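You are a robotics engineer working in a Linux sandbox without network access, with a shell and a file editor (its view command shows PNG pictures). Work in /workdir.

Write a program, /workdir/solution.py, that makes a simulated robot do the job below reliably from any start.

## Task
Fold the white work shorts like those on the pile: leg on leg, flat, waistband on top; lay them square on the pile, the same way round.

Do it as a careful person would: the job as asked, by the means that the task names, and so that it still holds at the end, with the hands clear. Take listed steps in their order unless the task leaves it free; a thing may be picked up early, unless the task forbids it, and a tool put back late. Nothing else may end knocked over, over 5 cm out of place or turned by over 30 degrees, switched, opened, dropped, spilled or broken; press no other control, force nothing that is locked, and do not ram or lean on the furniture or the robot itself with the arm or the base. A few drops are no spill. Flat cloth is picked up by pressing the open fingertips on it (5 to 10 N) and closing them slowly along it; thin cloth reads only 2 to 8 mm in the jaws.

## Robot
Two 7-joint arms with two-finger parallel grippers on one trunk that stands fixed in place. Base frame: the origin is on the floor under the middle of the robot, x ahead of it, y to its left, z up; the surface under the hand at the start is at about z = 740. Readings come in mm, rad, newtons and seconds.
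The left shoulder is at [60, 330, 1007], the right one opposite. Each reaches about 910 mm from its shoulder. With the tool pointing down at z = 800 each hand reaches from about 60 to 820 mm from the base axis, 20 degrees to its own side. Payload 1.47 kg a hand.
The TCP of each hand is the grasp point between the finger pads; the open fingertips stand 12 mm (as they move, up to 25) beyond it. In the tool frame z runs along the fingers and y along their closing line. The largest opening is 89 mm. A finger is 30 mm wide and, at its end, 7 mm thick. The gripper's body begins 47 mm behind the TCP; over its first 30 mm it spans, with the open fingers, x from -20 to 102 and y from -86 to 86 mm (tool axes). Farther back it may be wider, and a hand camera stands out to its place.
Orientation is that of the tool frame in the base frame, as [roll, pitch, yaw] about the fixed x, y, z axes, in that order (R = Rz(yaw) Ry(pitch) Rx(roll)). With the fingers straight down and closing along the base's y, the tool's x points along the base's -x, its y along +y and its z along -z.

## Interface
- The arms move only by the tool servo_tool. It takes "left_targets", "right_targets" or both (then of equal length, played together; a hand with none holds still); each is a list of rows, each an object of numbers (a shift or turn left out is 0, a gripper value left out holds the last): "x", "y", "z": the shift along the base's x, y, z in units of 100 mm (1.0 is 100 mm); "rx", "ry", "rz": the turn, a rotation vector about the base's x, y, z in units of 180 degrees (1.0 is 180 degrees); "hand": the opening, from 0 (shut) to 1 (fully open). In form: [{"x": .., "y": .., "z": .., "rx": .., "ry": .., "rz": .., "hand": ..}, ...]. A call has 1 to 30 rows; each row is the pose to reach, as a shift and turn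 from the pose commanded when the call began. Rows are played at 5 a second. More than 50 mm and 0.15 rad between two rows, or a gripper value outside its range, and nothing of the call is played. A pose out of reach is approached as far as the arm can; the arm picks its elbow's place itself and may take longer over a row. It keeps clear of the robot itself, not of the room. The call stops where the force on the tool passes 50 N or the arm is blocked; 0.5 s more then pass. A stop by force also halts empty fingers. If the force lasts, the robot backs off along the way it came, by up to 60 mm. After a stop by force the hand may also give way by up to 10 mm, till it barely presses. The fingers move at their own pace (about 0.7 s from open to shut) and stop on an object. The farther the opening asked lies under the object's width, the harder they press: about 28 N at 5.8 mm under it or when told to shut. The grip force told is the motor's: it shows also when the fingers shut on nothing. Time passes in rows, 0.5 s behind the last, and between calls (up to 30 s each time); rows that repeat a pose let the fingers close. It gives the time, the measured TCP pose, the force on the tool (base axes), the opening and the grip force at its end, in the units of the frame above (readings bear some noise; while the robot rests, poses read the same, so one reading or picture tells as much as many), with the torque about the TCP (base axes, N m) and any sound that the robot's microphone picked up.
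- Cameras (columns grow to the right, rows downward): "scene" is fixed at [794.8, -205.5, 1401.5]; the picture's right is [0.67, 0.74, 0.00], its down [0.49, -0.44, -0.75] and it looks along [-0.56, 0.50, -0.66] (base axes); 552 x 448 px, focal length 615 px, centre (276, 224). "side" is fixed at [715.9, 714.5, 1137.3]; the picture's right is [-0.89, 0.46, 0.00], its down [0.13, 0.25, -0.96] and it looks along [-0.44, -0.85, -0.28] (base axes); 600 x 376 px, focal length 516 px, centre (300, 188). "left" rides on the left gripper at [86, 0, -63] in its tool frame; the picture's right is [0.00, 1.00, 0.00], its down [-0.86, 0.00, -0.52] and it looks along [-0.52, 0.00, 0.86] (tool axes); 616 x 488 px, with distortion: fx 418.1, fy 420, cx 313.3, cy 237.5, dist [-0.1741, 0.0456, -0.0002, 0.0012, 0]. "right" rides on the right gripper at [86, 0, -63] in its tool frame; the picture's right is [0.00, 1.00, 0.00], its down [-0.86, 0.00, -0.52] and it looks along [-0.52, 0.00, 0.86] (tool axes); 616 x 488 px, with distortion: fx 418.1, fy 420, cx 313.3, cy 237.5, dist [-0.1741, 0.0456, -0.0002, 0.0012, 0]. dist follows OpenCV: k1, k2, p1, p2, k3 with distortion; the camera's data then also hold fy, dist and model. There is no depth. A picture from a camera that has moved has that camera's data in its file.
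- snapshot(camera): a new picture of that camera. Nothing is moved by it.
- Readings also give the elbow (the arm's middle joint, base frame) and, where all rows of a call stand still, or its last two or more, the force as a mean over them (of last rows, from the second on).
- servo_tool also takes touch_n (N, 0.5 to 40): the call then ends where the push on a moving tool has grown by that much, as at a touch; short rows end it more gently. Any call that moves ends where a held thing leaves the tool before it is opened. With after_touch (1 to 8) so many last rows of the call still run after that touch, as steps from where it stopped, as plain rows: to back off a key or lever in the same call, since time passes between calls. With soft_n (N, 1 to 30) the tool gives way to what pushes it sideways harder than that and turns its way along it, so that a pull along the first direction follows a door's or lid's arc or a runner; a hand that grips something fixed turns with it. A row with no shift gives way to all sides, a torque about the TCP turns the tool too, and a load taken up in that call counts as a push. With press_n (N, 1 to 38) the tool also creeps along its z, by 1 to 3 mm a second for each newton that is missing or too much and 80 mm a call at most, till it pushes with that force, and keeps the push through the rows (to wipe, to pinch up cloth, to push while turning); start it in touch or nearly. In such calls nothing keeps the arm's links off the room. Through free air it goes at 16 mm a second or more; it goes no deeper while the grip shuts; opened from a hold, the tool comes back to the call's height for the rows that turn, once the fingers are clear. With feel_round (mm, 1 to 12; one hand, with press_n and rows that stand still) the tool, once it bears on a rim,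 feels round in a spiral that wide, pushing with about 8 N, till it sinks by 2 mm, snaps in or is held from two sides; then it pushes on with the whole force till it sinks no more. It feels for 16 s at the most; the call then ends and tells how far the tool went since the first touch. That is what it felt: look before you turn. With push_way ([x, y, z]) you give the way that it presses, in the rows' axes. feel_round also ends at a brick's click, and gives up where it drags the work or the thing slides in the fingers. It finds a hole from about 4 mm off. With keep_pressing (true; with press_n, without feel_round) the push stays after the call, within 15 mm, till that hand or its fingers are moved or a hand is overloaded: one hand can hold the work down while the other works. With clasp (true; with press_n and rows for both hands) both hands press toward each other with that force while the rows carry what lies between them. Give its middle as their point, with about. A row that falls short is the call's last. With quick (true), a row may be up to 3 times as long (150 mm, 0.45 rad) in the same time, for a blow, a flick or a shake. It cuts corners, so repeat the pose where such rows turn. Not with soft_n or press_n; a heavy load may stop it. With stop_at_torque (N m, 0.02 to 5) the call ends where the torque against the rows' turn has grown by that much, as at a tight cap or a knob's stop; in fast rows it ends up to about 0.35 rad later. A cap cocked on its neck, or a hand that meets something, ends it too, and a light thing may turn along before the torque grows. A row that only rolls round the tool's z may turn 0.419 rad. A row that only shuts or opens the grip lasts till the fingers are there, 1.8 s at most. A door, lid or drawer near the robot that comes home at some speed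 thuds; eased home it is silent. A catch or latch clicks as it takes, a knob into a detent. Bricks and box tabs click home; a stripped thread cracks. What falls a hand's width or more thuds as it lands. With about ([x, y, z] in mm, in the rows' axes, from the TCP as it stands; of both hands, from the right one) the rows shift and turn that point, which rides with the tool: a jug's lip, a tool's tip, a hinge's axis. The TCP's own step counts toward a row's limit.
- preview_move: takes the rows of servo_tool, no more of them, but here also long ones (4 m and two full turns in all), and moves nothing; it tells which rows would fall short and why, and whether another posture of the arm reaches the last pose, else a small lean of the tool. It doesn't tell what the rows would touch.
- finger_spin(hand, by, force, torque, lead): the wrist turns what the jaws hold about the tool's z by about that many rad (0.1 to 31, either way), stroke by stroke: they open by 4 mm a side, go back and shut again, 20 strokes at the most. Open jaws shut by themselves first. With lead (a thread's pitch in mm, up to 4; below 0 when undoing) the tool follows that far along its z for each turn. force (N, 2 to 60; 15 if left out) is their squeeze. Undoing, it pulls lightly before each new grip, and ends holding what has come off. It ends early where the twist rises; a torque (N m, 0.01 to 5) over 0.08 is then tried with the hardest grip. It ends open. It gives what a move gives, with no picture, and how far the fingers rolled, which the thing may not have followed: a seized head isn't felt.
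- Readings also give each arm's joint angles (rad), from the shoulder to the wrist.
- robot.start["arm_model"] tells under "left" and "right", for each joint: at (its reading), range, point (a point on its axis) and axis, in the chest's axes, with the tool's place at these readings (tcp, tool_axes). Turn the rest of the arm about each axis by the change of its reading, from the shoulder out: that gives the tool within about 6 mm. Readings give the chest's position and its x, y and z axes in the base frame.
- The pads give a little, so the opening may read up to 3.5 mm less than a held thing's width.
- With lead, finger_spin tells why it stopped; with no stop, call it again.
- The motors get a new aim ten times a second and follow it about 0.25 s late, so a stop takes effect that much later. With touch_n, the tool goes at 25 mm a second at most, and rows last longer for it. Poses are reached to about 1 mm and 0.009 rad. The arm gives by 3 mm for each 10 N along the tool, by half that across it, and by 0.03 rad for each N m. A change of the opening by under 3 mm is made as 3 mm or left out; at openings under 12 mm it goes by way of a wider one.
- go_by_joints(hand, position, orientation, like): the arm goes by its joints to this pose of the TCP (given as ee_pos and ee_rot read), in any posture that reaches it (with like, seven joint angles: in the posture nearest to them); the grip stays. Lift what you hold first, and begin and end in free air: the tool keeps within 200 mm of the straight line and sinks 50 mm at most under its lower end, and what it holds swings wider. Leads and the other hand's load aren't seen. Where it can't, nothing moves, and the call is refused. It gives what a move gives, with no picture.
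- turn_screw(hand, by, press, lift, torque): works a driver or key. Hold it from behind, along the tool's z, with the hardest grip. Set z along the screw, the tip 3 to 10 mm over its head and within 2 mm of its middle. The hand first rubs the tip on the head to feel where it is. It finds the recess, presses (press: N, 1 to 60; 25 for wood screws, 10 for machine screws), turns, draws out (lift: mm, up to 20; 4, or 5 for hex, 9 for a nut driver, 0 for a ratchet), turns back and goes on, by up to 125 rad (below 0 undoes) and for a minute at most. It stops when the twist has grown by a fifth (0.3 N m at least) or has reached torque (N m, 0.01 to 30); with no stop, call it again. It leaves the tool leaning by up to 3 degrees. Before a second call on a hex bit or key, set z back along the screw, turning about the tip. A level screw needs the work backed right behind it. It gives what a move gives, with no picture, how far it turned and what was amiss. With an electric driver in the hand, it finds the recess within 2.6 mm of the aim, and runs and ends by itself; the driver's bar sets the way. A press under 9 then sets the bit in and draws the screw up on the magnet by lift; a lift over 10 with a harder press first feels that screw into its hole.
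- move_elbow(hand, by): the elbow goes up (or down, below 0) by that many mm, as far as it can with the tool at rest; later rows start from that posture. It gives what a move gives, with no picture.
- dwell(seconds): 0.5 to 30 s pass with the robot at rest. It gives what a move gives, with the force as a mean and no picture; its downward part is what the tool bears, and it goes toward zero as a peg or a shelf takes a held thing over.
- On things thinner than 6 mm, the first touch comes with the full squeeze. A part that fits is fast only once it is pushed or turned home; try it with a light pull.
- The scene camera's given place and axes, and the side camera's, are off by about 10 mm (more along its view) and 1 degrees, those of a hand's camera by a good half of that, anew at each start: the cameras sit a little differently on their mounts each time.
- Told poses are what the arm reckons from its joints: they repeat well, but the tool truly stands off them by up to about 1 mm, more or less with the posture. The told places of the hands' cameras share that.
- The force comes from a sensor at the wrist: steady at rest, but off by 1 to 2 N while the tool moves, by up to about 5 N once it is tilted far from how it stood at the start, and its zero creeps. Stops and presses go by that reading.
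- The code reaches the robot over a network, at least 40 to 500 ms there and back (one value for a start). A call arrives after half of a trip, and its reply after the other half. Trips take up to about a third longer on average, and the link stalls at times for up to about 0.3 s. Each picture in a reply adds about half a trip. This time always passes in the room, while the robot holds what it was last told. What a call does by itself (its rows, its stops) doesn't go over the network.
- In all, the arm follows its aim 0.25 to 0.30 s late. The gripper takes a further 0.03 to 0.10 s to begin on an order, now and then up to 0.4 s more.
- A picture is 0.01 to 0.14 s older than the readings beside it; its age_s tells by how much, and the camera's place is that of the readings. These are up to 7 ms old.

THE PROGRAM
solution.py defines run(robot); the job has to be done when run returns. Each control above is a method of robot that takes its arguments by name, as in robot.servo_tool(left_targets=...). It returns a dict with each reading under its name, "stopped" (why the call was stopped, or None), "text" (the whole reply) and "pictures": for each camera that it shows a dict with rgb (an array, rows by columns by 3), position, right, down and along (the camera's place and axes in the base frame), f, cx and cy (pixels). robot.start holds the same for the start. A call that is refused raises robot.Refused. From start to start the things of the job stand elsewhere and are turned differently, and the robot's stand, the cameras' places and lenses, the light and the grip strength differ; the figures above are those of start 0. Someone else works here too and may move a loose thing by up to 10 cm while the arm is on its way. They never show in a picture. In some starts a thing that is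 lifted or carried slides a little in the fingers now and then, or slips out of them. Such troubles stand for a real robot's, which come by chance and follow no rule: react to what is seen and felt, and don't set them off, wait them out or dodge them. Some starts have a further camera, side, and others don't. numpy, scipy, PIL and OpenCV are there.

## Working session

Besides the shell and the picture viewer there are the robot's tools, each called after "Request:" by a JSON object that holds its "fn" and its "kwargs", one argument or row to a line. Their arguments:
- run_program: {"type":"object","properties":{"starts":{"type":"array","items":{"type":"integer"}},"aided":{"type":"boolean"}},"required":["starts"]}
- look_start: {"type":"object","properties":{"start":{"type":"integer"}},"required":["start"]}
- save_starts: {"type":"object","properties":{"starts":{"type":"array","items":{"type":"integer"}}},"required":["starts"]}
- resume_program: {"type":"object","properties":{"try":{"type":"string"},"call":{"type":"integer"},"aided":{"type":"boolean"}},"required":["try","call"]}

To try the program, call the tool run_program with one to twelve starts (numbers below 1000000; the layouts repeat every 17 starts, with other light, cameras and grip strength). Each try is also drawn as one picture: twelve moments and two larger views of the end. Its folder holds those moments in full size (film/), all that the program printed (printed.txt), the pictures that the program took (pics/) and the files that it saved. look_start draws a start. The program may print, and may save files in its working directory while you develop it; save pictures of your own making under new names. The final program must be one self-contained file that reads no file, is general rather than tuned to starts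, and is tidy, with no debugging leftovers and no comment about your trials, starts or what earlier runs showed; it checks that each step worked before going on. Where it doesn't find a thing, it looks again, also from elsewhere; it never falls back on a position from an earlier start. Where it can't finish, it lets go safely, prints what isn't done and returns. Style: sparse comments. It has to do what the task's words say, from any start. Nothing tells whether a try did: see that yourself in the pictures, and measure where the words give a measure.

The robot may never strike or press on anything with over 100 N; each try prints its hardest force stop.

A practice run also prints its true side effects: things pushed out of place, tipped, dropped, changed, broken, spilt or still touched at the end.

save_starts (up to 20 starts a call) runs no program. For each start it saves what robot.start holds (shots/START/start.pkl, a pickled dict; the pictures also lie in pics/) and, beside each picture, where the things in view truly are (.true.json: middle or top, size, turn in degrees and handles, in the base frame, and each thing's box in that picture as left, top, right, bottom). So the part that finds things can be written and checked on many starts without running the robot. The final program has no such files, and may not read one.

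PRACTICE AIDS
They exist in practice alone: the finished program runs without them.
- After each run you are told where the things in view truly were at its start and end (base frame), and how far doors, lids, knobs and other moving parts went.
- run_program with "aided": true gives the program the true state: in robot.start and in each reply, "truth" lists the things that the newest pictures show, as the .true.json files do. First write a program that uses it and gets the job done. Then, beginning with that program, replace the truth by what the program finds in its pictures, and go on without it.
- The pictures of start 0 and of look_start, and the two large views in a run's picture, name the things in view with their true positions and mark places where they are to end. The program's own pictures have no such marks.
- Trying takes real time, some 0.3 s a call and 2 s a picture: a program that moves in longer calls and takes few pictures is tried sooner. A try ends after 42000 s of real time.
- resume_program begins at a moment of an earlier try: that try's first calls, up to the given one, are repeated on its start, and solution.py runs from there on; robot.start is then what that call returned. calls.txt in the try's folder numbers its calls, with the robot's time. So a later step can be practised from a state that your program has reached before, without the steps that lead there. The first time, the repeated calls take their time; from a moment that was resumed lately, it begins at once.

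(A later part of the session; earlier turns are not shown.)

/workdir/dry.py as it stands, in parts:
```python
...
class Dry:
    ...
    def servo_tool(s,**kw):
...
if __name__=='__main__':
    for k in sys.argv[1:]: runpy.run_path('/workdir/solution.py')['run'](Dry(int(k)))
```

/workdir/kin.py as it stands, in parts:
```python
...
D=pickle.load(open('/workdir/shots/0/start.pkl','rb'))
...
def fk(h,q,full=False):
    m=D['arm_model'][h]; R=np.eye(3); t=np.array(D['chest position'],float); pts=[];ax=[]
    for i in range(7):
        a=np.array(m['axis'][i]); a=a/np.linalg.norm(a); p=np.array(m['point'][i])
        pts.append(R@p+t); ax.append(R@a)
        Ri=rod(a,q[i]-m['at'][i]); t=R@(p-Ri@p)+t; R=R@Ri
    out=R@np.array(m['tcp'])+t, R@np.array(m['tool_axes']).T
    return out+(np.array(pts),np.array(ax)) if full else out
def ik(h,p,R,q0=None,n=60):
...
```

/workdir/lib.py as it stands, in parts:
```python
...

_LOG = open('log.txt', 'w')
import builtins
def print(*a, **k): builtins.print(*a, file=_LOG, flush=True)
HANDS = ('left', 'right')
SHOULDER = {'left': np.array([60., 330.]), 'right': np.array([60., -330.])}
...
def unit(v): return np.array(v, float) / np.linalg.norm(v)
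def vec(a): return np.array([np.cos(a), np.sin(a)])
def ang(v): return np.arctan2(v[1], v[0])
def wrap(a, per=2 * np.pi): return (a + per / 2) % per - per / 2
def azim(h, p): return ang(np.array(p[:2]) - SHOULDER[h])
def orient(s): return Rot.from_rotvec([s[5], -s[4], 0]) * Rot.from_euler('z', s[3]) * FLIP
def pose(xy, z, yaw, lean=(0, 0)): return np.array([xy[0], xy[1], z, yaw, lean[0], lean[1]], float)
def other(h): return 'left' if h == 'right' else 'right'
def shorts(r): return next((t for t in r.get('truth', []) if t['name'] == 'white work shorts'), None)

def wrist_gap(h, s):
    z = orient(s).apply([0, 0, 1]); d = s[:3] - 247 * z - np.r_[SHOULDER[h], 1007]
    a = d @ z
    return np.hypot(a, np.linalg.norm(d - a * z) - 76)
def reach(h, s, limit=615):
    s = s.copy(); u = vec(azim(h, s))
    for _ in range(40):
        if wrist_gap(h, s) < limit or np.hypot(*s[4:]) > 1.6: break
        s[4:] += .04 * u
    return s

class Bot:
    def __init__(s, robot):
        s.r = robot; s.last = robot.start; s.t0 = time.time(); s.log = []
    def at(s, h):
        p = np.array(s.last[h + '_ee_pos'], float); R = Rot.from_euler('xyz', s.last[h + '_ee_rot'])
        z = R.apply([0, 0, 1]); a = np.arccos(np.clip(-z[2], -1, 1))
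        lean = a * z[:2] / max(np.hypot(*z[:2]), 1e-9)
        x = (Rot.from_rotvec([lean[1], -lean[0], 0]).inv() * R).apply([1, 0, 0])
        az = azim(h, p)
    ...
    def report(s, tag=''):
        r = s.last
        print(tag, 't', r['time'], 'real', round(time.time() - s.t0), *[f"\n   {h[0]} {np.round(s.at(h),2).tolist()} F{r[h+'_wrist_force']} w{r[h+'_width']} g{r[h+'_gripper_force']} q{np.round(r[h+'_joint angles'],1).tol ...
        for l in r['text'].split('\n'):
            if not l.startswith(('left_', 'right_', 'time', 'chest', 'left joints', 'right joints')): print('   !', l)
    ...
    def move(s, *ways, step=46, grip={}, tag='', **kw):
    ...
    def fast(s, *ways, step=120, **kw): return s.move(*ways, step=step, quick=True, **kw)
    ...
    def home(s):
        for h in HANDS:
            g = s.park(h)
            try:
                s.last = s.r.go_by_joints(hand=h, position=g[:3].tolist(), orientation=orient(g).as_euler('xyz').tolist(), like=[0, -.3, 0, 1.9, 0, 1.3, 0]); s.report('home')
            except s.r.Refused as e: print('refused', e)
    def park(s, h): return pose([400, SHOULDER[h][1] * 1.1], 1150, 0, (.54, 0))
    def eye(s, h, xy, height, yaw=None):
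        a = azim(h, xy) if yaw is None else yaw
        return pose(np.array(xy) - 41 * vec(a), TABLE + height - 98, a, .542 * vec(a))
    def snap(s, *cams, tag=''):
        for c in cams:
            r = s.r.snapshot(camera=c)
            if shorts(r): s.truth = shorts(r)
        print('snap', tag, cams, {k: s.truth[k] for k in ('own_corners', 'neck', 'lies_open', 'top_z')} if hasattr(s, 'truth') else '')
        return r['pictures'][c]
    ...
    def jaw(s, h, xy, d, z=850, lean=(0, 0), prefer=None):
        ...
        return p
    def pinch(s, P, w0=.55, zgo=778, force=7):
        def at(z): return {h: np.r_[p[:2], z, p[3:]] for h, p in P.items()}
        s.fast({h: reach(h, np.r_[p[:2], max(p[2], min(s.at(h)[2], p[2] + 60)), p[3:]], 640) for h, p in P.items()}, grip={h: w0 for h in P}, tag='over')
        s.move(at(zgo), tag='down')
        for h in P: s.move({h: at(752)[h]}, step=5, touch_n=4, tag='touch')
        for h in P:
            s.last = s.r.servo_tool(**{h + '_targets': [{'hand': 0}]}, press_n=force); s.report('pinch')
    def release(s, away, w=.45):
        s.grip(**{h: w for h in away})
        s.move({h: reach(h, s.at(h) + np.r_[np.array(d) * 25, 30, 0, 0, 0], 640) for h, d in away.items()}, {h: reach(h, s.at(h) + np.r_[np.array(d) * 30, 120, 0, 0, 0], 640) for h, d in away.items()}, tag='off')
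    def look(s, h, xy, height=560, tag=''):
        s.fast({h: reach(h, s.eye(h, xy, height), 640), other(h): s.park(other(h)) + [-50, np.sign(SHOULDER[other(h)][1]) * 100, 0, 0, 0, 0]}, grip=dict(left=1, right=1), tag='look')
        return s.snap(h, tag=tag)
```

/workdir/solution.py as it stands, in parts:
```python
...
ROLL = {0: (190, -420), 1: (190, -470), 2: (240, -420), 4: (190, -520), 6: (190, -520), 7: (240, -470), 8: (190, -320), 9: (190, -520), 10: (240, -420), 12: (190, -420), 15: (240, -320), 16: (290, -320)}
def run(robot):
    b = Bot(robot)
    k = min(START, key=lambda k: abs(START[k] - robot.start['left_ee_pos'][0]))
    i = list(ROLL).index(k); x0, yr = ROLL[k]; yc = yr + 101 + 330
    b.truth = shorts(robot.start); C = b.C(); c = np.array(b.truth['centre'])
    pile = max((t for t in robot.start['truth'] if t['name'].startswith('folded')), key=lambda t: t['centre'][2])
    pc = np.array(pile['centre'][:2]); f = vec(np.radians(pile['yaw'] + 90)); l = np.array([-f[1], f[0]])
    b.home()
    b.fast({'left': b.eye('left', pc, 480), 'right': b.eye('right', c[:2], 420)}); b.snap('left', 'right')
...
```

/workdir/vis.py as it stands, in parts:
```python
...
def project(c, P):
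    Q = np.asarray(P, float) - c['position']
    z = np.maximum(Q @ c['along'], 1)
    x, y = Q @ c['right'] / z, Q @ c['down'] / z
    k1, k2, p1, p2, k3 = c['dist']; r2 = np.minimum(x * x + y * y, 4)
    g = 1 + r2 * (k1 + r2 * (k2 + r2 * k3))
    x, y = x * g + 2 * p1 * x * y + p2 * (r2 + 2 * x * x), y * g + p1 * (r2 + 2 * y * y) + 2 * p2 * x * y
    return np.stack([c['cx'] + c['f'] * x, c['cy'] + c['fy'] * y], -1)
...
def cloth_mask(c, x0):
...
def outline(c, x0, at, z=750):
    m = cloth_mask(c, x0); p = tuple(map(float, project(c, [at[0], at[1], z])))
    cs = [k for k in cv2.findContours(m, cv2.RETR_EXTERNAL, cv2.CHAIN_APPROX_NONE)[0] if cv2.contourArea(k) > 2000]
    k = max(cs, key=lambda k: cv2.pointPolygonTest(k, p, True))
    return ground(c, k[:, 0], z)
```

View /workdir/pics/a.png

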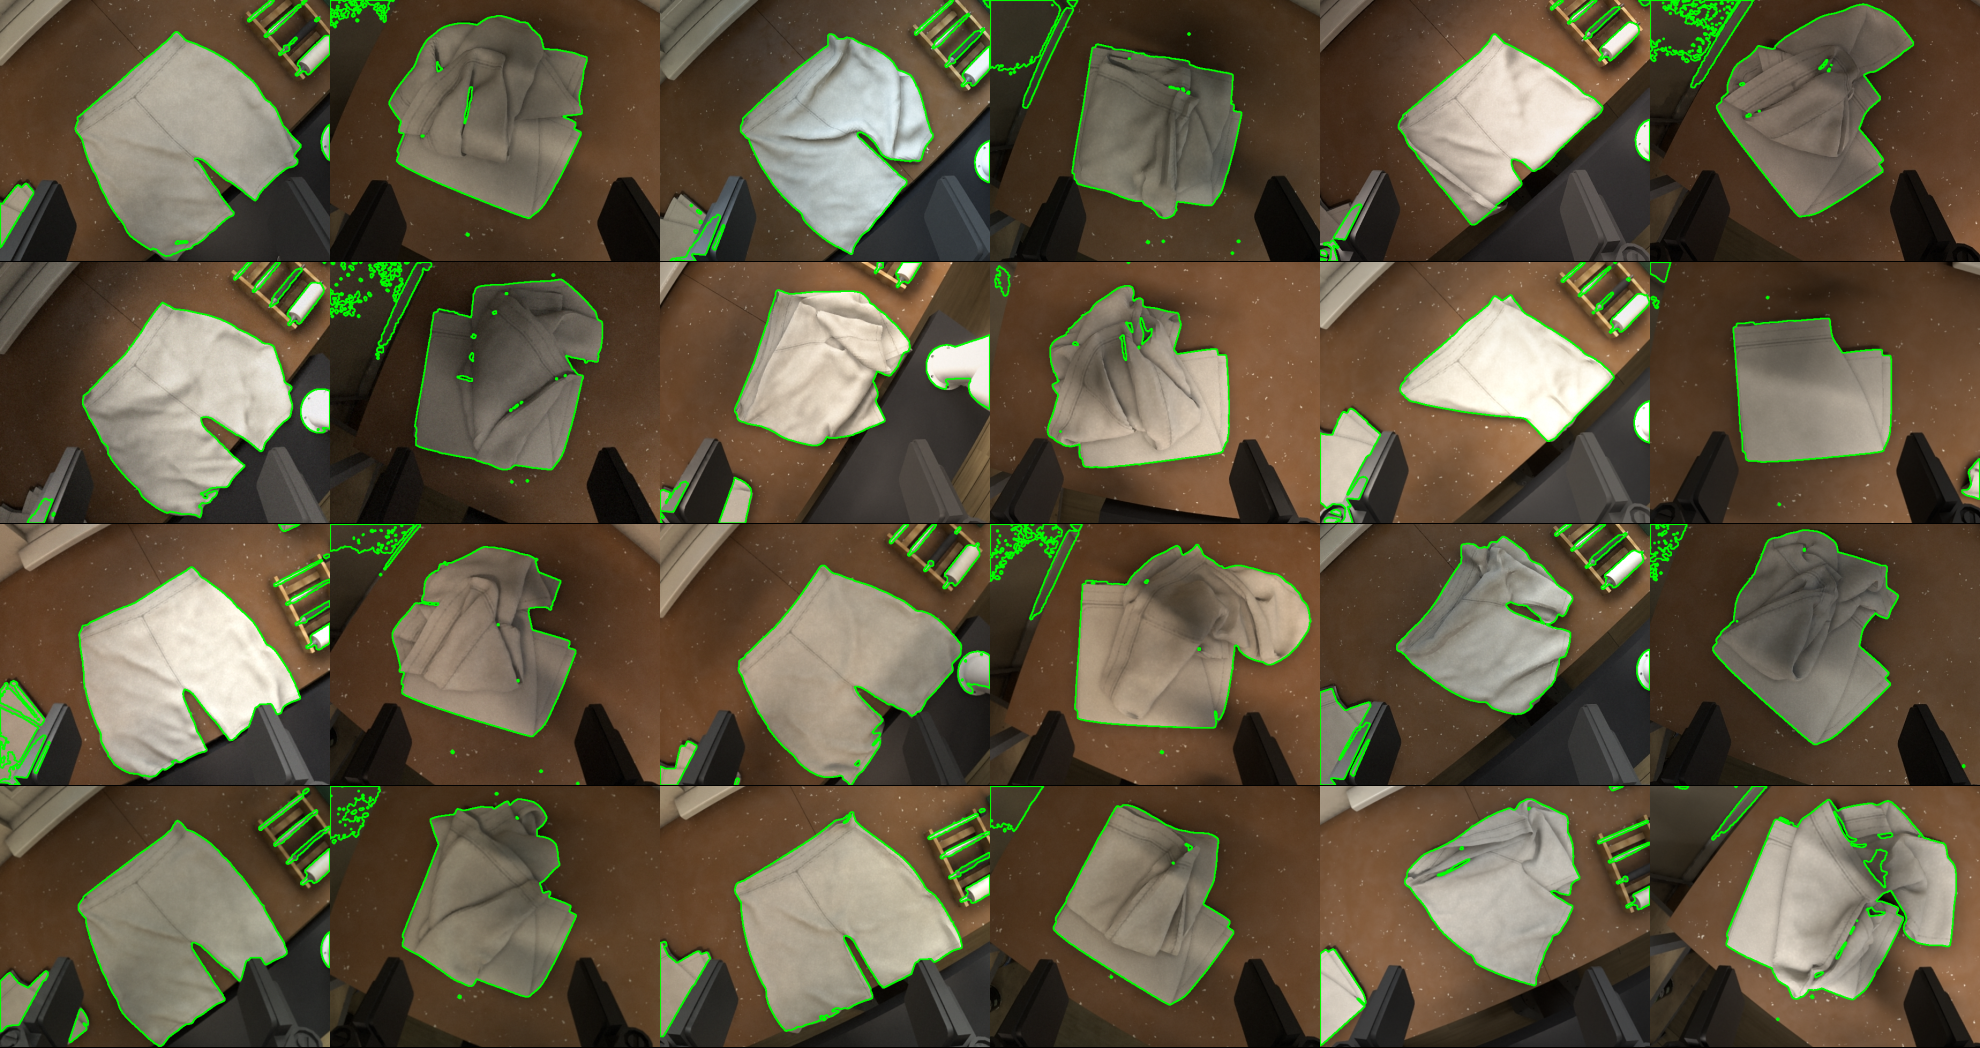

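```bash
cd /workdir && ls runs; for r in runs/004* runs/005_start{0,1,2,3,4,5}; do echo == $r; ls $r | tr '\n' ' '; f=$r/log.txt; [ -f $f ] || f=$r/printed.txt; grep -B3 -E "^snap" $f | cut -c1-260 | grep -vE "^   r|^--" | head -14; done
```

```text
002_start0
003_start0
004_start0
004_start14
004_start5
005_start0
005_start1
005_start10
005_start12
005_start13
005_start14
005_start2
005_start4
005_start5
005_start6
005_start7
005_start9
006_start0
006_start1
006_start10
006_start12
006_start15
006_start16
006_start2
006_start4
006_start6
006_start7
006_start8
006_start9
== runs/004_start0
calls.txt film film.png pics printed.txt solution.py pinch t 16.2 real 326 stop None 
   left [582.6, 144.8, 768.7] [3.142, 0.0, 1.569] F[-1.9, 0.4, 6.8] w3.0 g8.9 q[1.358, 1.3, -1.389, 1.789, 1.34, 1.34, 1.19] 
snap ('left',) {'name': 'white work shorts', 'centre': [491.0, 145.0, 770.0], 'corners': [[351.0, 152.0, 743.0], [407.0, 35.0, 749.0], [591.0, 47.0, 752.0], [552.0, 254.0, 741.0]], 'top_z': 852.0, 'own_corners': [[439.0, 168.0, 741.0], [423.0, 46.0, 741.0], [5
== runs/004_start14
calls.txt film film.png pics printed.txt solution.py pinch t 11.5 real 225 stop None 
   left [582.1, 81.8, 773.4] [-3.14, 0.005, 2.428] F[0.1, -1.2, 6.8] w6.5 g16.5 q[-0.218, 0.801, 0.789, 1.742, -0.703, 0.901, -2.979] 
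snap ('left',) {'name': 'white work shorts', 'centre': [515.0, 7.0, 766.0], 'corners': [[374.0, 21.0, 752.0], [525.0, -145.0, 751.0], [617.0, -13.0, 755.0], [519.0, 120.0, 780.0]], 'top_z': 825.0, 'own_corners': [[471.0, 31.0, 741.0], [424.0, -87.0, 742.0], [5
== runs/004_start5
calls.txt film film.png pics printed.txt solution.py pinch t 10.8 real 196 stop None 
   left [464.6, -76.6, 775.0] [3.138, 0.007, -3.141] F[0.3, 0.3, 4.5] w7.3 g23.2 q[0.843, 0.595, -0.059, 1.801, 0.04, 0.744, -2.377] 
snap ('left',) {'name': 'white work shorts', 'centre': [507.0, -1.0, 770.0], 'corners': [[381.0, -9.0, 743.0], [453.0, -115.0, 742.0], [622.0, -82.0, 751.0], [565.0, 121.0, 742.0]], 'top_z': 855.0, 'own_corners': [[464.0, 20.0, 741.0], [455.0, -100.0, 741.0], 
== runs/005_start0
calls.txt film film.png pics printed.txt solution.py  t 10.1 real 25 
   l [443.9, 162.4, 1242.0, -0.41, 0.5, -0.22] F[-0.3, 0.7, 1.0] w88.9 g0.1 q[0.2, -0.5, 0.2, 1.9, 0.1, 1.2, -0.1] 
snap  ('left', 'right') {'own_corners': [[438.0, 168.0, 741.0], [410.0, 54.0, 741.0], [511.0, 9.0, 745.0], [578.0, 145.0, 743.0]], 'neck': [480.0, 65.0, 741.0], 'lies_open': 0.19, 'top_z': 860.0}
 t 12.1 real 32 
   l [483.8, 159.1, 1022.8, -0.38, 0.5, -0.2] F[-0.4, 0.7, 0.9] w88.9 g0.0 q[0.2, -0.4, 0.2, 2.5, 0.2, 0.5, -0.1] 
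snap  ('left',) {'own_corners': [[438.0, 168.0, 741.0], [410.0, 54.0, 741.0], [511.0, 9.0, 745.0], [578.0, 145.0, 743.0]], 'neck': [480.0, 65.0, 741.0], 'lies_open': 0.19, 'top_z': 860.0}
spin t 26.0 real 509 
   l [469.0, -189.5, 1420.1, -2.49, 0.69, -0.89] F[-2.2, 2.5, 0.2] w2.7 g28.0 q[0.5, 0.2, 0.5, 1.1, -0.2, 0.7, -1.5] 
snap  ('scene',) {'own_corners': [[589.0, -246.0, 967.0], [411.0, -177.0, 763.0], [409.0, -274.0, 1072.0], [490.0, -213.0, 1405.0]], 'neck': [462.0, -275.0, 1220.0], 'lies_open': 0.13, 'top_z': 1415.0}
 t 33.7 real 761 
   l [469.7, 360.4, 859.4, -2.49, 0.0, -0.49] F[-1.2, 1.2, 0.7] w2.7 g28.2 q[1.4, -0.7, -1.6, 2.3, -0.2, 0.9, -2.5] 
snap  ('right',) {'own_corners': [[575.0, -7.0, 742.0], [379.0, -172.0, 742.0], [398.0, 36.0, 771.0], [470.0, 344.0, 828.0]], 'neck': [452.0, 170.0, 758.0], 'lies_open': 0.44, 'top_z': 849.0}
 t 35.6 real 827 
   l [469.7, 360.7, 859.4, -2.49, 0.0, -0.49] F[-1.0, 1.1, 0.9] w2.7 g27.7 q[1.4, -0.7, -1.6, 2.3, -0.2, 0.9, -2.5] 
== runs/005_start1
calls.txt film film.png pics printed.txt solution.py  t 9.7 real 23 
   l [468.8, 125.8, 1242.2, -0.46, 0.48, -0.24] F[0.2, -0.6, 0.5] w88.8 g0.1 q[0.2, -0.4, 0.2, 1.8, 0.1, 1.2, -0.1] 
snap  ('left', 'right') {'own_corners': [[456.0, 110.0, 741.0], [478.0, -6.0, 741.0], [588.0, -5.0, 745.0], [593.0, 146.0, 743.0]], 'neck': [537.0, 34.0, 741.0], 'lies_open': 0.19, 'top_z': 860.0}
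 t 12.0 real 31 
   l [506.8, 124.4, 1021.4, -0.43, 0.49, -0.23] F[0.7, -0.2, 0.0] w88.8 g0.1 q[0.2, -0.3, 0.3, 2.4, 0.2, 0.5, -0.1] 
snap  ('left',) {'own_corners': [[456.0, 110.0, 741.0], [478.0, -6.0, 741.0], [588.0, -5.0, 745.0], [593.0, 146.0, 743.0]], 'neck': [537.0, 34.0, 741.0], 'lies_open': 0.19, 'top_z': 860.0}
spin t 30.1 real 670 
   l [469.6, -238.9, 1420.0, -2.48, 0.73, -1.01] F[0.0, -0.7, -1.4] w2.8 g28.1 q[0.5, 0.3, 0.6, 1.1, -0.4, 0.6, -1.3] 
snap  ('scene',) {'own_corners': [[593.0, -228.0, 966.0], [413.0, -285.0, 767.0], [428.0, -306.0, 1069.0], [494.0, -263.0, 1405.0]], 'neck': [476.0, -314.0, 1218.0], 'lies_open': 0.12, 'top_z': 1415.0}
 t 38.7 real 964 
   l [470.2, 310.9, 859.3, -2.49, -0.01, -0.5] F[-0.5, -0.6, -0.3] w2.8 g27.6 q[-0.8, 0.1, 0.6, 2.4, 0.6, 0.9, -3.1] 
snap  ('right',) {'own_corners': [[548.0, -24.0, 742.0], [396.0, -221.0, 743.0], [410.0, -27.0, 755.0], [479.0, 292.0, 837.0]], 'neck': [448.0, 122.0, 765.0], 'lies_open': 0.43, 'top_z': 845.0}
 t 41.5 real 1059 
   l [470.2, 311.0, 859.3, -2.49, -0.01, -0.5] F[-0.5, -0.6, -0.3] w2.8 g27.7 q[-0.8, 0.1, 0.6, 2.4, 0.6, 0.9, -3.1] 
== runs/005_start2
calls.txt film film.png pics printed.txt solution.py  t 8.4 real 21 
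   l [491.7, 206.3, 1243.4, -0.28, 0.52, -0.15] F[-0.8, -0.7, 1.4] w88.8 g0.1 q[0.1, -0.4, 0.2, 1.9, 0.1, 1.2, -0.1] 
snap  ('left', 'right') {'own_corners': [[482.0, 198.0, 741.0], [507.0, 83.0, 741.0], [617.0, 87.0, 745.0], [618.0, 238.0, 743.0]], 'neck': [564.0, 124.0, 741.0], 'lies_open': 0.19, 'top_z': 859.0}
 t 9.8 real 28 
   l [530.1, 207.7, 1020.0, -0.26, 0.53, -0.14] F[-0.7, -0.4, 0.5] w88.8 g0.0 q[0.1, -0.3, 0.2, 2.4, 0.1, 0.5, -0.1] 
snap  ('left',) {'own_corners': [[482.0, 198.0, 741.0], [507.0, 83.0, 741.0], [617.0, 87.0, 745.0], [618.0, 238.0, 743.0]], 'neck': [564.0, 124.0, 741.0], 'lies_open': 0.19, 'top_z': 859.0}
spin t 29.0 real 762 
   l [470.1, -189.2, 1420.0, -2.49, 0.69, -0.88] F[-1.7, -0.7, -1.5] w3.1 g9.6 q[0.4, 0.2, 0.6, 1.1, -0.2, 0.7, -1.5] 
snap  ('scene',) {'own_corners': [[606.0, -170.0, 967.0], [437.0, -226.0, 759.0], [448.0, -258.0, 1062.0], [494.0, -211.0, 1401.0]], 'neck': [492.0, -262.0, 1212.0], 'lies_open': 0.12, 'top_z': 1414.0}
 t 36.9 real 1020 
   l [470.9, 361.4, 860.4, -2.49, -0.0, -0.5] F[-0.6, -0.5, -0.2] w2.9 g8.7 q[1.4, -0.7, -1.6, 2.3, -0.3, 0.9, -2.5] 
snap  ('right',) {'own_corners': [[561.0, 13.0, 742.0], [388.0, -195.0, 742.0], [408.0, 22.0, 755.0], [478.0, 342.0, 836.0]], 'neck': [447.0, 172.0, 764.0], 'lies_open': 0.45, 'top_z': 846.0}
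 t 38.0 real 1062 
   l [470.6, 360.6, 860.4, -2.48, 0.0, -0.5] F[-0.3, -0.3, -0.3] w2.9 g9.6 q[1.4, -0.7, -1.6, 2.3, -0.3, 0.9, -2.5] 
== runs/005_start3
== runs/005_start4
calls.txt film film.png pics printed.txt solution.py  t 8.9 real 22 
   l [460.3, 77.8, 1241.0, -0.56, 0.45, -0.28] F[-0.3, -0.8, 0.5] w88.8 g0.1 q[0.3, -0.4, 0.2, 1.8, 0.1, 1.2, -0.1] 
snap  ('left', 'right') {'own_corners': [[448.0, 65.0, 741.0], [458.0, -52.0, 741.0], [568.0, -62.0, 745.0], [587.0, 88.0, 743.0]], 'neck': [520.0, -19.0, 741.0], 'lies_open': 0.19, 'top_z': 860.0}
 t 10.9 real 29 
   l [499.4, 77.7, 1024.4, -0.53, 0.47, -0.28] F[-0.6, -0.3, 1.2] w88.8 g0.1 q[0.3, -0.3, 0.3, 2.4, 0.1, 0.5, -0.1] 
snap  ('left',) {'own_corners': [[448.0, 65.0, 741.0], [458.0, -52.0, 741.0], [568.0, -62.0, 745.0], [587.0, 88.0, 743.0]], 'neck': [520.0, -19.0, 741.0], 'lies_open': 0.19, 'top_z': 860.0}
spin t 26.0 real 553 
   l [469.0, -268.7, 1422.5, -1.23, 0.77, -1.12] F[-0.5, -1.1, 1.6] w2.8 g28.0 q[0.6, 0.3, 0.5, 1.1, -0.4, 0.4, -0.1] 
snap  ('scene',) {'own_corners': [[550.0, -264.0, 941.0], [430.0, -422.0, 776.0], [517.0, -420.0, 1100.0], [490.0, -293.0, 1400.0]], 'neck': [549.0, -367.0, 1226.0], 'lies_open': 0.13, 'top_z': 1421.0}
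 t 33.7 real 802 
   l [471.1, 280.6, 858.2, -1.22, 0.0, -0.5] F[-0.4, -1.6, -0.3] w2.8 g27.9 q[-0.1, 0.0, -0.0, 2.4, 0.7, 0.9, -1.8] 
snap  ('right',) {'own_corners': [[523.0, -62.0, 741.0], [413.0, -329.0, 759.0], [614.0, -14.0, 764.0], [477.0, 273.0, 829.0]], 'neck': [563.0, 126.0, 746.0], 'lies_open': 0.46, 'top_z': 847.0}
 t 35.3 real 859 
   l [470.8, 280.9, 858.6, -1.22, 0.0, -0.49] F[0.0, -1.6, 0.1] w2.8 g27.5 q[-0.1, 0.0, -0.0, 2.4, 0.7, 0.9, -1.8] 
== runs/005_start5
calls.txt film film.png pics printed.txt solution.py  t 9.6 real 22 
   l [477.3, 30.9, 1243.1, -0.62, 0.44, -0.32] F[-0.4, 0.4, -0.3] w88.9 g0.2 q[0.2, -0.2, 0.3, 1.7, 0.1, 1.1, -0.1] 
snap  ('left', 'right') {'own_corners': [[464.0, 20.0, 741.0], [453.0, -97.0, 741.0], [559.0, -126.0, 745.0], [606.0, 17.0, 743.0]], 'neck': [520.0, -75.0, 741.0], 'lies_open': 0.19, 'top_z': 859.0}
 t 12.3 real 31 
   l [516.0, 24.5, 1022.1, -0.59, 0.45, -0.3] F[-0.4, 0.5, -0.4] w88.9 g0.0 q[0.2, -0.1, 0.4, 2.2, 0.1, 0.5, -0.1] 
snap  ('left',) {'own_corners': [[464.0, 20.0, 741.0], [453.0, -97.0, 741.0], [559.0, -126.0, 745.0], [606.0, 17.0, 743.0]], 'neck': [520.0, -75.0, 741.0], 'lies_open': 0.19, 'top_z': 859.0}
spin t 27.2 real 552 
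   l [469.5, -337.5, 1422.2, -1.23, 0.84, -1.37] F[1.3, 0.6, -2.1] w2.8 g27.7 q[0.8, 0.6, 0.3, 0.8, -0.5, 0.1, 0.1] 
snap  ('scene',) {'own_corners': [[547.0, -420.0, 953.0], [431.0, -378.0, 764.0], [433.0, -339.0, 1087.0], [484.0, -369.0, 1410.0]], 'neck': [447.0, -365.0, 1225.0], 'lies_open': 0.1, 'top_z': 1427.0}
 t 34.2 real 782 
   l [470.0, 209.6, 858.0, -1.22, -0.0, -0.49] F[0.0, -0.8, -0.8] w2.8 g28.4 q[-0.1, 0.0, 0.2, 2.4, 0.7, 0.8, -1.7] 
snap  ('right',) {'own_corners': [[491.0, -128.0, 741.0], [419.0, -365.0, 741.0], [510.0, -108.0, 815.0], [477.0, 197.0, 829.0]], 'neck': [529.0, 28.0, 765.0], 'lies_open': 0.41, 'top_z': 846.0}
 t 35.7 real 835 
   l [470.1, 209.5, 858.2, -1.22, -0.0, -0.49] F[0.0, -0.8, -0.8] w2.8 g27.5 q[-0.1, 0.0, 0.2, 2.4, 0.7, 0.8, -1.7] ls: cannot access 'runs/005_start3': No such file or directory
grep: runs/005_start3/printed.txt: No such file or directory
```

```bash
cd /workdir && python3 - <<'E'
from kin import *
m=D['arm_model']['right']
p,R,pts,ax=fk('right',[0,0,0,0,0,0,0],True)
print(np.round(pts),np.round(ax,2),p,R.round(2),m['range'])
exec(open('lib.py').read().replace("_LOG = open('log.txt', 'w')","import sys; _LOG=sys.stdout"))
for z in (800,1060):
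  for d in (700,750,800,830,850,870,885,900,915):
    tip=np.r_[np.array([60,-330])+d*vec(1.1),z]; best=None
    for lean in np.arange(0,1.7,.05):
        s=pose(tip[:2],z,1.1,lean*vec(1.1)); s[:3]=tip-22*orient(s).apply([0,0,1])
        q,e,r=ik('right',s[:3],orient(s),[1.1,.9,0,1,0,1,0],150)
        if e<.5 and r<.005: best=(round(lean,2),round(wrist_gap('right',s)),q.round(2)); break
    print(z,d,best)
E
```

```text
[[  60. -330. 1007.]
 [  60. -330. 1007.]
 [  60. -330. 1300.]
 [ 113. -330. 1300.]
 [  35. -330. 1643.]
 [  35. -330. 1643.]
 [ -41. -330. 1739.]] [[ 0.  0.  1.]
 [ 0.  1.  0.]
 [-0. -0.  1.]
 [ 0.  1.  0.]
 [-0. -0.  1.]
 [ 0.  1.  0.]
 [-0.  0.  1.]] [ -41.01356147 -330.14259785 1889.24823133] [[-1. -0. -0.]
 [ 0. -1.  0.]
 [-0.  0.  1.]] [[-3.05433, 3.05433], [-2.02458, 2.05949], [-3.05433, 3.05433], [-0.05236, 3.15905], [-3.05433, 3.05433], [-1.65806, 3.10669], [-3.05433, 3.05433]]
800 700 (np.float64(0.0), 627, array([ 1.1 ,  1.01,  0.  ,  0.92, -0.  ,  1.21,  0.  ]))
800 750 (np.float64(0.1), 650, array([ 1.1 ,  1.31,  0.  ,  0.4 , -0.  ,  1.33,  0.  ]))
800 800 (np.float64(0.3), 648, array([ 1.1 ,  1.31,  0.  ,  0.48, -0.  ,  1.05,  0.  ]))
800 830 (np.float64(0.45), 645, array([ 1.1 ,  1.27,  0.  ,  0.63, -0.  ,  0.8 ,  0.  ]))
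800 850 (np.float64(0.55), 645, array([ 1.1 ,  1.3 , -0.  ,  0.62, -0.  ,  0.67,  0.  ]))
800 870 (np.float64(0.65), 648, array([ 1.1 ,  1.39, -0.  ,  0.51, -0.  ,  0.59,  0.  ]))
800 885 (np.float64(0.75), 649, array([ 1.1 ,  1.49, -0.  ,  0.4 , -0.  ,  0.5 ,  0.  ]))
800 900 (np.float64(0.95), 647, array([ 1.1 ,  1.49, -0.  ,  0.55, -0.  ,  0.15,  0.  ]))
800 915 None
1060 700 (np.float64(0.2), 647, array([ 1.1 ,  0.81,  0.  ,  0.58, -0.  ,  1.55,  0.  ]))
1060 750 (np.float64(0.35), 650, array([ 1.1 ,  0.95,  0.  ,  0.4 , -0.  ,  1.44,  0.  ]))
1060 800 (np.float64(0.55), 642, array([ 1.1 ,  0.85, -0.  ,  0.69, -0.  ,  1.05,  0.  ]))
1060 830 (np.float64(0.65), 646, array([ 1.1 ,  0.94, -0.  ,  0.6 , -0.  ,  0.96,  0.  ]))
1060 850 (np.float64(0.75), 642, array([ 1.1 ,  0.93, -0.  ,  0.69, -0.  ,  0.78,  0.  ]))
1060 870 (np.float64(0.85), 642, array([ 1.1 ,  0.96, -0.  ,  0.7 , -0.  ,  0.63,  0.  ]))
1060 885 (np.float64(0.9), 647, array([ 1.1 ,  1.07, -0.  ,  0.54, -0.  ,  0.63,  0.  ]))
1060 900 (np.float64(1.0), 647, array([ 1.1 ,  1.1 , -0.  ,  0.56, -0.  ,  0.48,  0.  ]))
1060 915 (np.float64(1.15), 645, array([ 1.1 ,  1.13, -0.  ,  0.61, -0.  ,  0.25,  0.  ]))
```

```bash
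cd /workdir && python3 - <<'E'
s=open('lib.py').read()
s=s.replace("class Bot:", open('vis.py').read()+'''
BODY = np.array([[x, y, z] for x in (-20, 102) for y in (-86, 86) for z in (-47, -77)] + [[x, y, -200] for x in (-65, 65) for y in (-65, 65)], float)
def hold(h, xy, z, yaw, lean=(0, 0), limit=632, floor=752):
    s = pose(xy, z, yaw, lean); u = vec(azim(h, xy))
    for _ in range(50):
        s[:3] = np.r_[xy[0], xy[1], z] - 22 * orient(s).apply([0, 0, 1])
        if wrist_gap(h, s) < limit or s[4:] @ u > 1.2: break
        s[4:] += .03 * u
    s[2] += max(0, floor - s[2] - orient(s).apply(BODY)[:, 2].min())
    return s
def left_of(v): return np.array([-v[1], v[0]])
def extreme(O, near, d, r=45):
    k = np.linalg.norm(O - near[:2], axis=1) < r
    return O[k][np.argmax(O[k] @ d)] if k.any() else np.array(near[:2])

class Bot:''')
a=s.index("    def pinch(s"); b=s.index("    def release")
s=s[:a]+'''    def tip(s, h): p = s.at(h); return p[:3] + 22 * orient(p).apply([0, 0, 1])
    def pinch(s, P, w0=.55, zgo=783, force=7, also={}):
        def at(z): return {h: np.r_[p[:2], z, p[3:]] for h, p in P.items()}
        s.fast({**also, **{h: reach(h, np.r_[p[:2], max(p[2], min(s.at(h)[2], p[2] + 60)), p[3:]], 640) for h, p in P.items()}}, at(zgo + 25), at(zgo), grip={h: w0 for h in P}, tag='over')
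        for h in P: s.move({h: at(752)[h]}, step=5, touch_n=4, tag='touch')
        s.last = s.r.servo_tool(**{h + '_targets': [{'hand': 0}] for h in P}, press_n=force) if len(P) == 1 or s.together else [s.r.servo_tool(**{h + '_targets': [{'hand': 0}]}, press_n=force) for h in P][-1]
        s.report('pinch')
'''+s[b:]
s=s.replace("s.log = []","s.log = []; s.together = False")
a=s.index("    def look(s")
s=s[:a]+'''    def look(s, h, xy, height=560, tag='', yaw=None, rest=True):
        g = {h: reach(h, s.eye(h, xy, height, yaw), 640)}
        if rest: g[other(h)] = s.park(other(h)) + [-50, np.sign(SHOULDER[other(h)][1]) * 100, 0, 0, 0, 0]
        s.fast(g, grip={k: 1 for k in g}, tag='look')
        return s.snap(h, tag=tag)
'''
open('lib.py','w').write(s)
E
cat > b3.py <<'E'
START = {0: 493.8, 1: 400.4, 2: 434.3, 3: 385.5, 4: 459.7, 5: 423.3, 6: 415.6, 7: 431.2, 8: 386.4, 9: 418.8, 10: 428.4, 11: 384.7, 12: 395.2, 13: 419.0, 14: 434.0, 15: 399.7, 16: 423.8}
LAY = {0: (190, 60), 1: (190, 40), 2: (240, 80), 3: (240, -130), 4: (190, 20), 5: (240, -30), 7: (240, 0), 8: (190, 120), 9: (190, 20), 10: (240, 50), 12: (190, 50), 15: (240, 120)}
def run(robot):
    b = Bot(robot)
    k = min(START, key=lambda k: abs(START[k] - robot.start['left_ee_pos'][0]))
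    i = list(LAY).index(k); x0, yc = LAY[k]
    b.truth = shorts(robot.start); C = b.C(); c = np.array(b.truth['centre'])
    pile = max((t for t in robot.start['truth'] if t['name'].startswith('folded')), key=lambda t: t['centre'][2])
    pc = np.array(pile['centre'][:2]); f = vec(np.radians(pile['yaw'] + 90)); l = left_of(f)
    b.home()
    b.fast({'left': b.eye('left', pc, 450), 'right': b.eye('right', c[:2], 420)}); b.snap('left', 'right')
    d = unit((C[3] - c)[:2])
    b.fast({'right': b.park('right')})
    b.pinch({'left': b.jaw('left', C[3][:2] + d * 3, d, 900)})
    yaw0 = b.at('left')[3] + wrap(np.pi / 2 - ang(d))
    t = b.tip('left'); xl = x0 + 230; yl = yc - 30
    yaw = [-1.2, -1.6][i % 2]
    H = lambda x, y, z, yaw, lean=(0, 0): {'left': hold('left', [x, y], z, yaw, lean, 622)}
    for n in range(3):
        if n == 0:
            b.move(H(t[0], t[1], 870, b.at('left')[3]), H(xl, yl - 170, 1395, yaw), tag='lift')
            ways = [H(xl, yl + 130, 1130, yaw)] + ([H(xl + 150, yl + 200, 1090, yaw), H(xl + 100, yl + 330, 950, yaw, (0, -.25))] if i % 3 else []) + [H(xl, yl + 430, 860, yaw, (0, -.5))]
        else:
            yaw += .5
            ways = [H(xl, yl + 200, 1150, yaw), H(xl + 170, yl + 200, 1110, yaw), H(xl + 120, yl + 330, 950, yaw, (0, -.25)), H(xl, yl + 430, 860, yaw, (0, -.5))]
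        b.move(*ways, tag='lay')
        im = b.look('right', [xl + 40, yl + 70], 420, 'laid', rest=False)
        C = b.C(); d = unit((C[4] - C[2])[:2]); e = unit((C[1] - C[2])[:2]); e = unit(e - d * (e @ d))
        m = cloth_mask(im, x0); uv = project(im, C[2] + np.c_[[45 * vec(a) for a in np.linspace(0, 6.2, 36)], np.zeros(36)]).astype(int)
        free = 1 - m[np.clip(uv[:, 1], 0, 487), np.clip(uv[:, 0], 0, 615)].mean(); print('free', n, free)
        if free > .42: break
        if n < 2: b.fast({'right': b.park('right')})
    if free > .42: b.pinch({'right': b.jaw('right', C[2][:2] + d * 4 + e * 8, d)})
    else: b.pinch({'right': b.jaw('right', C[2][:2] + d * 18 + e * 10, d)}, w0=.36, zgo=795, force=5)
    yaws = {'left': yaw0, 'right': b.at('right')[3] + wrap(np.pi / 2 - ang(d))}
    xb = min(x0 + 485, 60 + np.sqrt(850 ** 2 - (330 - yc + 165) ** 2) + 15) if yc > -60 else x0 + 485
    for n in range(2):
        def both(x, z, half, lean): return {h: hold(h, [x, yc + sg * half], z, yaws[h], (lean, 0), 622) for h, sg in (('left', 1), ('right', -1))}
        T = {h: b.tip(h) for h in HANDS}; mid = (T['left'] + T['right'])[:2] / 2
        b.move({h: hold(h, T[h][:2] + unit(mid - T[h][:2]) * 15 - [20, 0], 880, b.at(h)[3]) for h in HANDS}, both(x0 + 60, 1235, 148, .2), tag='up')
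        b.move(both(x0 + 60, 1235, 190, .2), step=5, touch_n=5, tag='stretch')
        half = (b.tip('left')[1] - b.tip('right')[1]) / 2 - 3
        b.move(both(xb - 490, 1215, half, .1), both(xb - 240, 955, half, 0), both(xb - 15, 762, half, 0), tag='layflat')
        b.release({'left': (.5, .8), 'right': (.5, -.8)})
        h = 'left' if yc > -60 else 'right'
        im = b.look(h, [xb - 300, yc], 610, 'flat', yaw=0)
        O = outline(im, x0, [xb - 150, yc])
        C = b.C(); u = unit((C[3] - C[2])[:2]); v = -left_of(u)
        A, B = extreme(O, C[3], u + v), extreme(O, C[2], v - u)
        if b.truth['lies_open'] > .76 or n: break
        b.pinch({'left': b.jaw('left', A - u * 2 - v * 14, u), 'right': b.jaw('right', B + u * 2 - v * 14, u)})
        yaws = {h: b.at(h)[3] + wrap(np.pi / 2 - ang(u)) for h in HANDS}
    if b.truth['lies_open'] < .7: return
    H1 = extreme(O, C[1], -u - v); print('corners', A, B, H1)
    # the waist corner
    b.pinch({h: b.jaw(h, A - u * 2 - v * 14, u)})
    s = b.at(h); p = b.tip(h)[:2]; q = B + u * 16 - v * 14; r = np.linalg.norm(p - q) / 2
    b.move(*[{h: hold(h, (p + q) / 2 + (p - q) / 2 * np.cos(t) - v * 20 * np.sin(t), 762 + (r - 35) * np.sin(t), s[3])} for t in np.linspace(0, np.pi, 7)[1:]], tag='fold')
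    b.release({h: -u})
    im = b.look(h, [xb - 330, yc - 30], 560, 'band folded', yaw=0)
    O = outline(im, x0, [xb - 150, yc - 100]); C = b.C()
    near = O[np.linalg.norm(O - C[0][:2], axis=1) < 60]
    d = unit(C[0][:2] - near.mean(0)) if len(near) else u
    p = extreme(O, C[0], d); d = unit(p - near.mean(0)) if len(near) else u
    e = unit(-u - v); print('hem', p, d)
    b.pinch({h: b.jaw(h, p - d * 8, d)})
    s = b.at(h); p = b.tip(h)[:2]; q = H1 - e * 22 - u * [0, 15][i % 2]; turn = wrap(ang(e) - ang(-d))
    b.move(*[{h: hold(h, p + (q - p) * (1 - np.cos(t)) / 2, 766 + 165 * np.sin(t), s[3] + turn * t / np.pi)} for t in np.linspace(0, np.pi, 7)[1:]], tag='hem')
    b.release({h: e * .6})
    im = b.look(h, [xb - 330, yc - 130], 520, 'half', yaw=0)
    O = outline(im, x0, [xb - 150, yc - 100])
    # the cross fold
    top = np.percentile((O @ v)[np.abs((O - B) @ u - 100) < 60], 85)
    band = O[np.abs(O @ v - (top - 262)) < 12]
    K, S = band[np.argmax(band @ u)], band[np.argmin(band @ u)]
    K, S = K + v * (top - 262 - K @ v), S + v * (top - 262 - S @ v); print('rail', K, S, np.linalg.norm(K - S))
    across = i // 2 % 2
    b.together = i % 4 == 0
    P = {'left': b.jaw('left', K - u * 16, v, prefer=1), 'right': b.jaw('right', S + u * 6, u) if across else b.jaw('right', S + u * 18, v, prefer=1)}
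    try: b.pinch(P, w0=.75)
    except robot.Refused as ex:
        print('refused', ex); b.together = False; b.pinch(P, w0=.75)
    T = {h: b.tip(h)[:2] for h in HANDS}; Y = {h: b.at(h)[3] - ang(v) for h in HANDS}; gap = np.linalg.norm(T['left'] - T['right'])
    def rail(Kp, psi, z, gap, lean=0):
        g = vec(psi); w = left_of(g)
        return {'left': hold('left', Kp, z, Y['left'] + psi, lean * g), 'right': hold('right', Kp - w * gap, z, Y['right'] + psi, lean * g, 640)}
    b.move(rail(T['left'], ang(v), 850, gap), rail(T['left'] + v * 40, ang(v), 1085, gap), tag='railup')
    b.move(rail(T['left'] + v * 40 + u * 45, ang(v), 1085, gap + 45), step=4, touch_n=3.5, tag='railstretch') if i % 3 else None
    gap = np.linalg.norm((b.tip('left') - b.tip('right'))[:2]) - (3 if i % 3 else 0); print('gap', gap)
    b.snap('scene', 'side')
    K = pc - 131 * f + 143 * l; psi = ang(f)
    def short(s, lim):
        for off in np.arange(0, 400, 5.):
            if np.linalg.norm(K + s * f - (gap + off) * l - SHOULDER['right']) < lim: return off
        return off
    path = [(290, 1070, 925), (275, 1035, 925), (190, 945, 915), (100, 860, 900), (25, 800, 885), (0, 792, 880)]
    offs = [short(s, lim) for s, z, lim in path]; print('offs', offs)
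    mode = i % 3
    use = offs if mode == 0 else [max(offs)] * len(path)
    ways = [rail(K + s * f - o * l, psi, z, gap, .5 * (1 - s / 290)) for (s, z, lim), o in zip(path, use)]
    b.move(ways[0], tag='above'); b.snap('scene', 'side')
    b.move(*ways[1:], tag='onto'); b.snap('scene', 'side')
    if mode == 1: b.move(rail(K - offs[-1] * l, psi, 797, gap, .5), step=25, tag='sideways')
    b.release({h: -f for h in HANDS}, .4)
    left = use[-1] if mode != 1 else offs[-1]
    im = b.look('left', pc - l * left / 2 - f * 30, 480, 'laid on pile')
    if left > 20:
        p = K + 15 * l - 8 * f - left * l + f * 95
        b.pinch({'left': b.jaw('left', p - l * 6, l, 900)}, w0=.8, zgo=818)
        s = b.at('left'); p = b.tip('left')[:2]
        b.move({'left': hold('left', p + l * 15, 800, s[3])}, {'left': hold('left', p + l * (left - 20), 795, s[3])}, step=20, tag='drag')
        b.release({'left': l}, .5)
        b.look('left', pc - f * 30, 480, 'end')
    b.snap('scene', 'side')
E
cat lib.py b3.py > solution.py; sed -i 's/^def print(\*a, \*\*k): .*/def print(*a, **k): builtins.print(*a, file=_LOG, flush=True)/' solution.py
python3 - <<'E'
import re
s=open('/workdir/solution.py').read()
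s=s.replace("def run(robot):","def outline(c,x0,at,z=750):\n    t=np.linspace(0,6.28,900); return np.array(at)+np.c_[np.cos(t),np.sin(t)]*[330,140]\ndef cloth_mask(c,x0): return np.zeros((488,616))\ndef run(robot):").replace("b.truth['lies_open'] < .7","False").replace("top = np.percentile((O @ v)[np.abs((O - B) @ u - 100) < 60], 85)","top=np.mean(O@v)+262")
open('/tmp/dry_sol.py','w').write(s)
E
sed 's#/workdir/solution.py#/tmp/dry_sol.py#' dry.py > /tmp/dry2.py; for k in 0 1 2 3 4 5 7 8 9 10 12 15; do python3 /tmp/dry2.py $k 2>&1 | tail -3; grep -E "^(offs|gap)" log.txt; grep -E " t [0-9]" log.txt | tail -1; done
```

```text
gap 279.8851175089833
offs [np.float64(70.0), np.float64(55.0), np.float64(0.0), np.float64(0.0), np.float64(0.0), np.float64(0.0)]
look t 108.0 real 0 
gap 288.5636638961406
offs [np.float64(165.0), np.float64(135.0), np.float64(15.0), np.float64(0.0), np.float64(0.0), np.float64(0.0)]
look t 115.2 real 0 
gap 300.0270668096273
offs [np.float64(0.0), np.float64(0.0), np.float64(0.0), np.float64(0.0), np.float64(0.0), np.float64(0.0)]
look t 113.0 real 0 
gap 280.11590362331145
offs [np.float64(0.0), np.float64(0.0), np.float64(0.0), np.float64(0.0), np.float64(0.0), np.float64(0.0)]
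look t 108.4 real 0 
gap 292.0474747010046
offs [np.float64(25.0), np.float64(5.0), np.float64(0.0), np.float64(0.0), np.float64(0.0), np.float64(0.0)]
look t 112.8 real 0 
gap 305.4629516325197
offs [np.float64(0.0), np.float64(0.0), np.float64(0.0), np.float64(0.0), np.float64(0.0), np.float64(0.0)]
look t 112.2 real 0 
gap 305.7653205176142
offs [np.float64(120.0), np.float64(80.0), np.float64(0.0), np.float64(0.0), np.float64(0.0), np.float64(0.0)]
look t 108.6 real 0 
gap 353.07297688904515
offs [np.float64(395.0), np.float64(375.0), np.float64(165.0), np.float64(45.0), np.float64(0.0), np.float64(0.0)]
look t 119.8 real 0 
gap 342.230343628753
offs [np.float64(30.0), np.float64(0.0), np.float64(0.0), np.float64(0.0), np.float64(0.0), np.float64(0.0)]
look t 122.8 real 0 
gap 257.72273937967157
offs [np.float64(0.0), np.float64(0.0), np.float64(0.0), np.float64(0.0), np.float64(0.0), np.float64(0.0)]
look t 109.4 real 0 
gap 321.89371873443923
offs [np.float64(0.0), np.float64(0.0), np.float64(0.0), np.float64(0.0), np.float64(0.0), np.float64(0.0)]
look t 114.2 real 0 
gap 309.20436223100415
offs [np.float64(55.0), np.float64(45.0), np.float64(0.0), np.float64(0.0), np.float64(0.0), np.float64(0.0)]
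look t 127.0 real 0 
```

```bash
cd /workdir && python3 - <<'E'
s=open('b3.py').read()
s=s.replace("psi = ang(f)\n","psi = ang(f); side = vec(min(psi, 0) + np.pi / 2)\n")
s=s.replace("K + s * f - (gap + off) * l -","K + s * f - gap * l - off * side -").replace("K + s * f - o * l,","K + s * f - o * side,").replace("rail(K - offs[-1] * l,","rail(K - offs[-1] * side,")
s=s.replace("pc - l * left / 2","pc - side * left / 2").replace("- left * l + f * 95","- left * side + f * 95").replace("p + l * 15, 800","p + side * 15, 800").replace("p + l * (left - 20)","p + side * (left - 20)")
open('b3.py','w').write(s)
E
cat lib.py b3.py > solution.py
python3 - <<'E'
s=open('/workdir/solution.py').read()
s=s.replace("def run(robot):","def outline(c,x0,at,z=750):\n    t=np.linspace(0,6.28,900); return np.array(at)+np.c_[np.cos(t),np.sin(t)]*[330,140]\ndef cloth_mask(c,x0): return np.zeros((488,616))\ndef run(robot):").replace("b.truth['lies_open'] < .7","False").replace("top = np.percentile((O @ v)[np.abs((O - B) @ u - 100) < 60], 85)","top=np.mean(O@v)+262")
open('/tmp/dry_sol.py','w').write(s)
E
sed 's#/workdir/solution.py#/tmp/dry_sol.py#' dry.py > /tmp/dry2.py; for k in 0 1 2 3 4 5 7 8 9 10 12 15; do python3 /tmp/dry2.py $k 2>&1 | tail -3; grep -E "^(offs)" log.txt | sed 's/np.float64//g'; done
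```

```text
offs [(65.0), (50.0), (0.0), (0.0), (0.0), (0.0)]
offs [(110.0), (95.0), (15.0), (0.0), (0.0), (0.0)]
offs [(0.0), (0.0), (0.0), (0.0), (0.0), (0.0)]
offs [(0.0), (0.0), (0.0), (0.0), (0.0), (0.0)]
offs [(20.0), (5.0), (0.0), (0.0), (0.0), (0.0)]
offs [(0.0), (0.0), (0.0), (0.0), (0.0), (0.0)]
offs [(75.0), (50.0), (0.0), (0.0), (0.0), (0.0)]
offs [(215.0), (195.0), (105.0), (30.0), (0.0), (0.0)]
offs [(20.0), (0.0), (0.0), (0.0), (0.0), (0.0)]
offs [(0.0), (0.0), (0.0), (0.0), (0.0), (0.0)]
offs [(0.0), (0.0), (0.0), (0.0), (0.0), (0.0)]
offs [(55.0), (45.0), (0.0), (0.0), (0.0), (0.0)]
```

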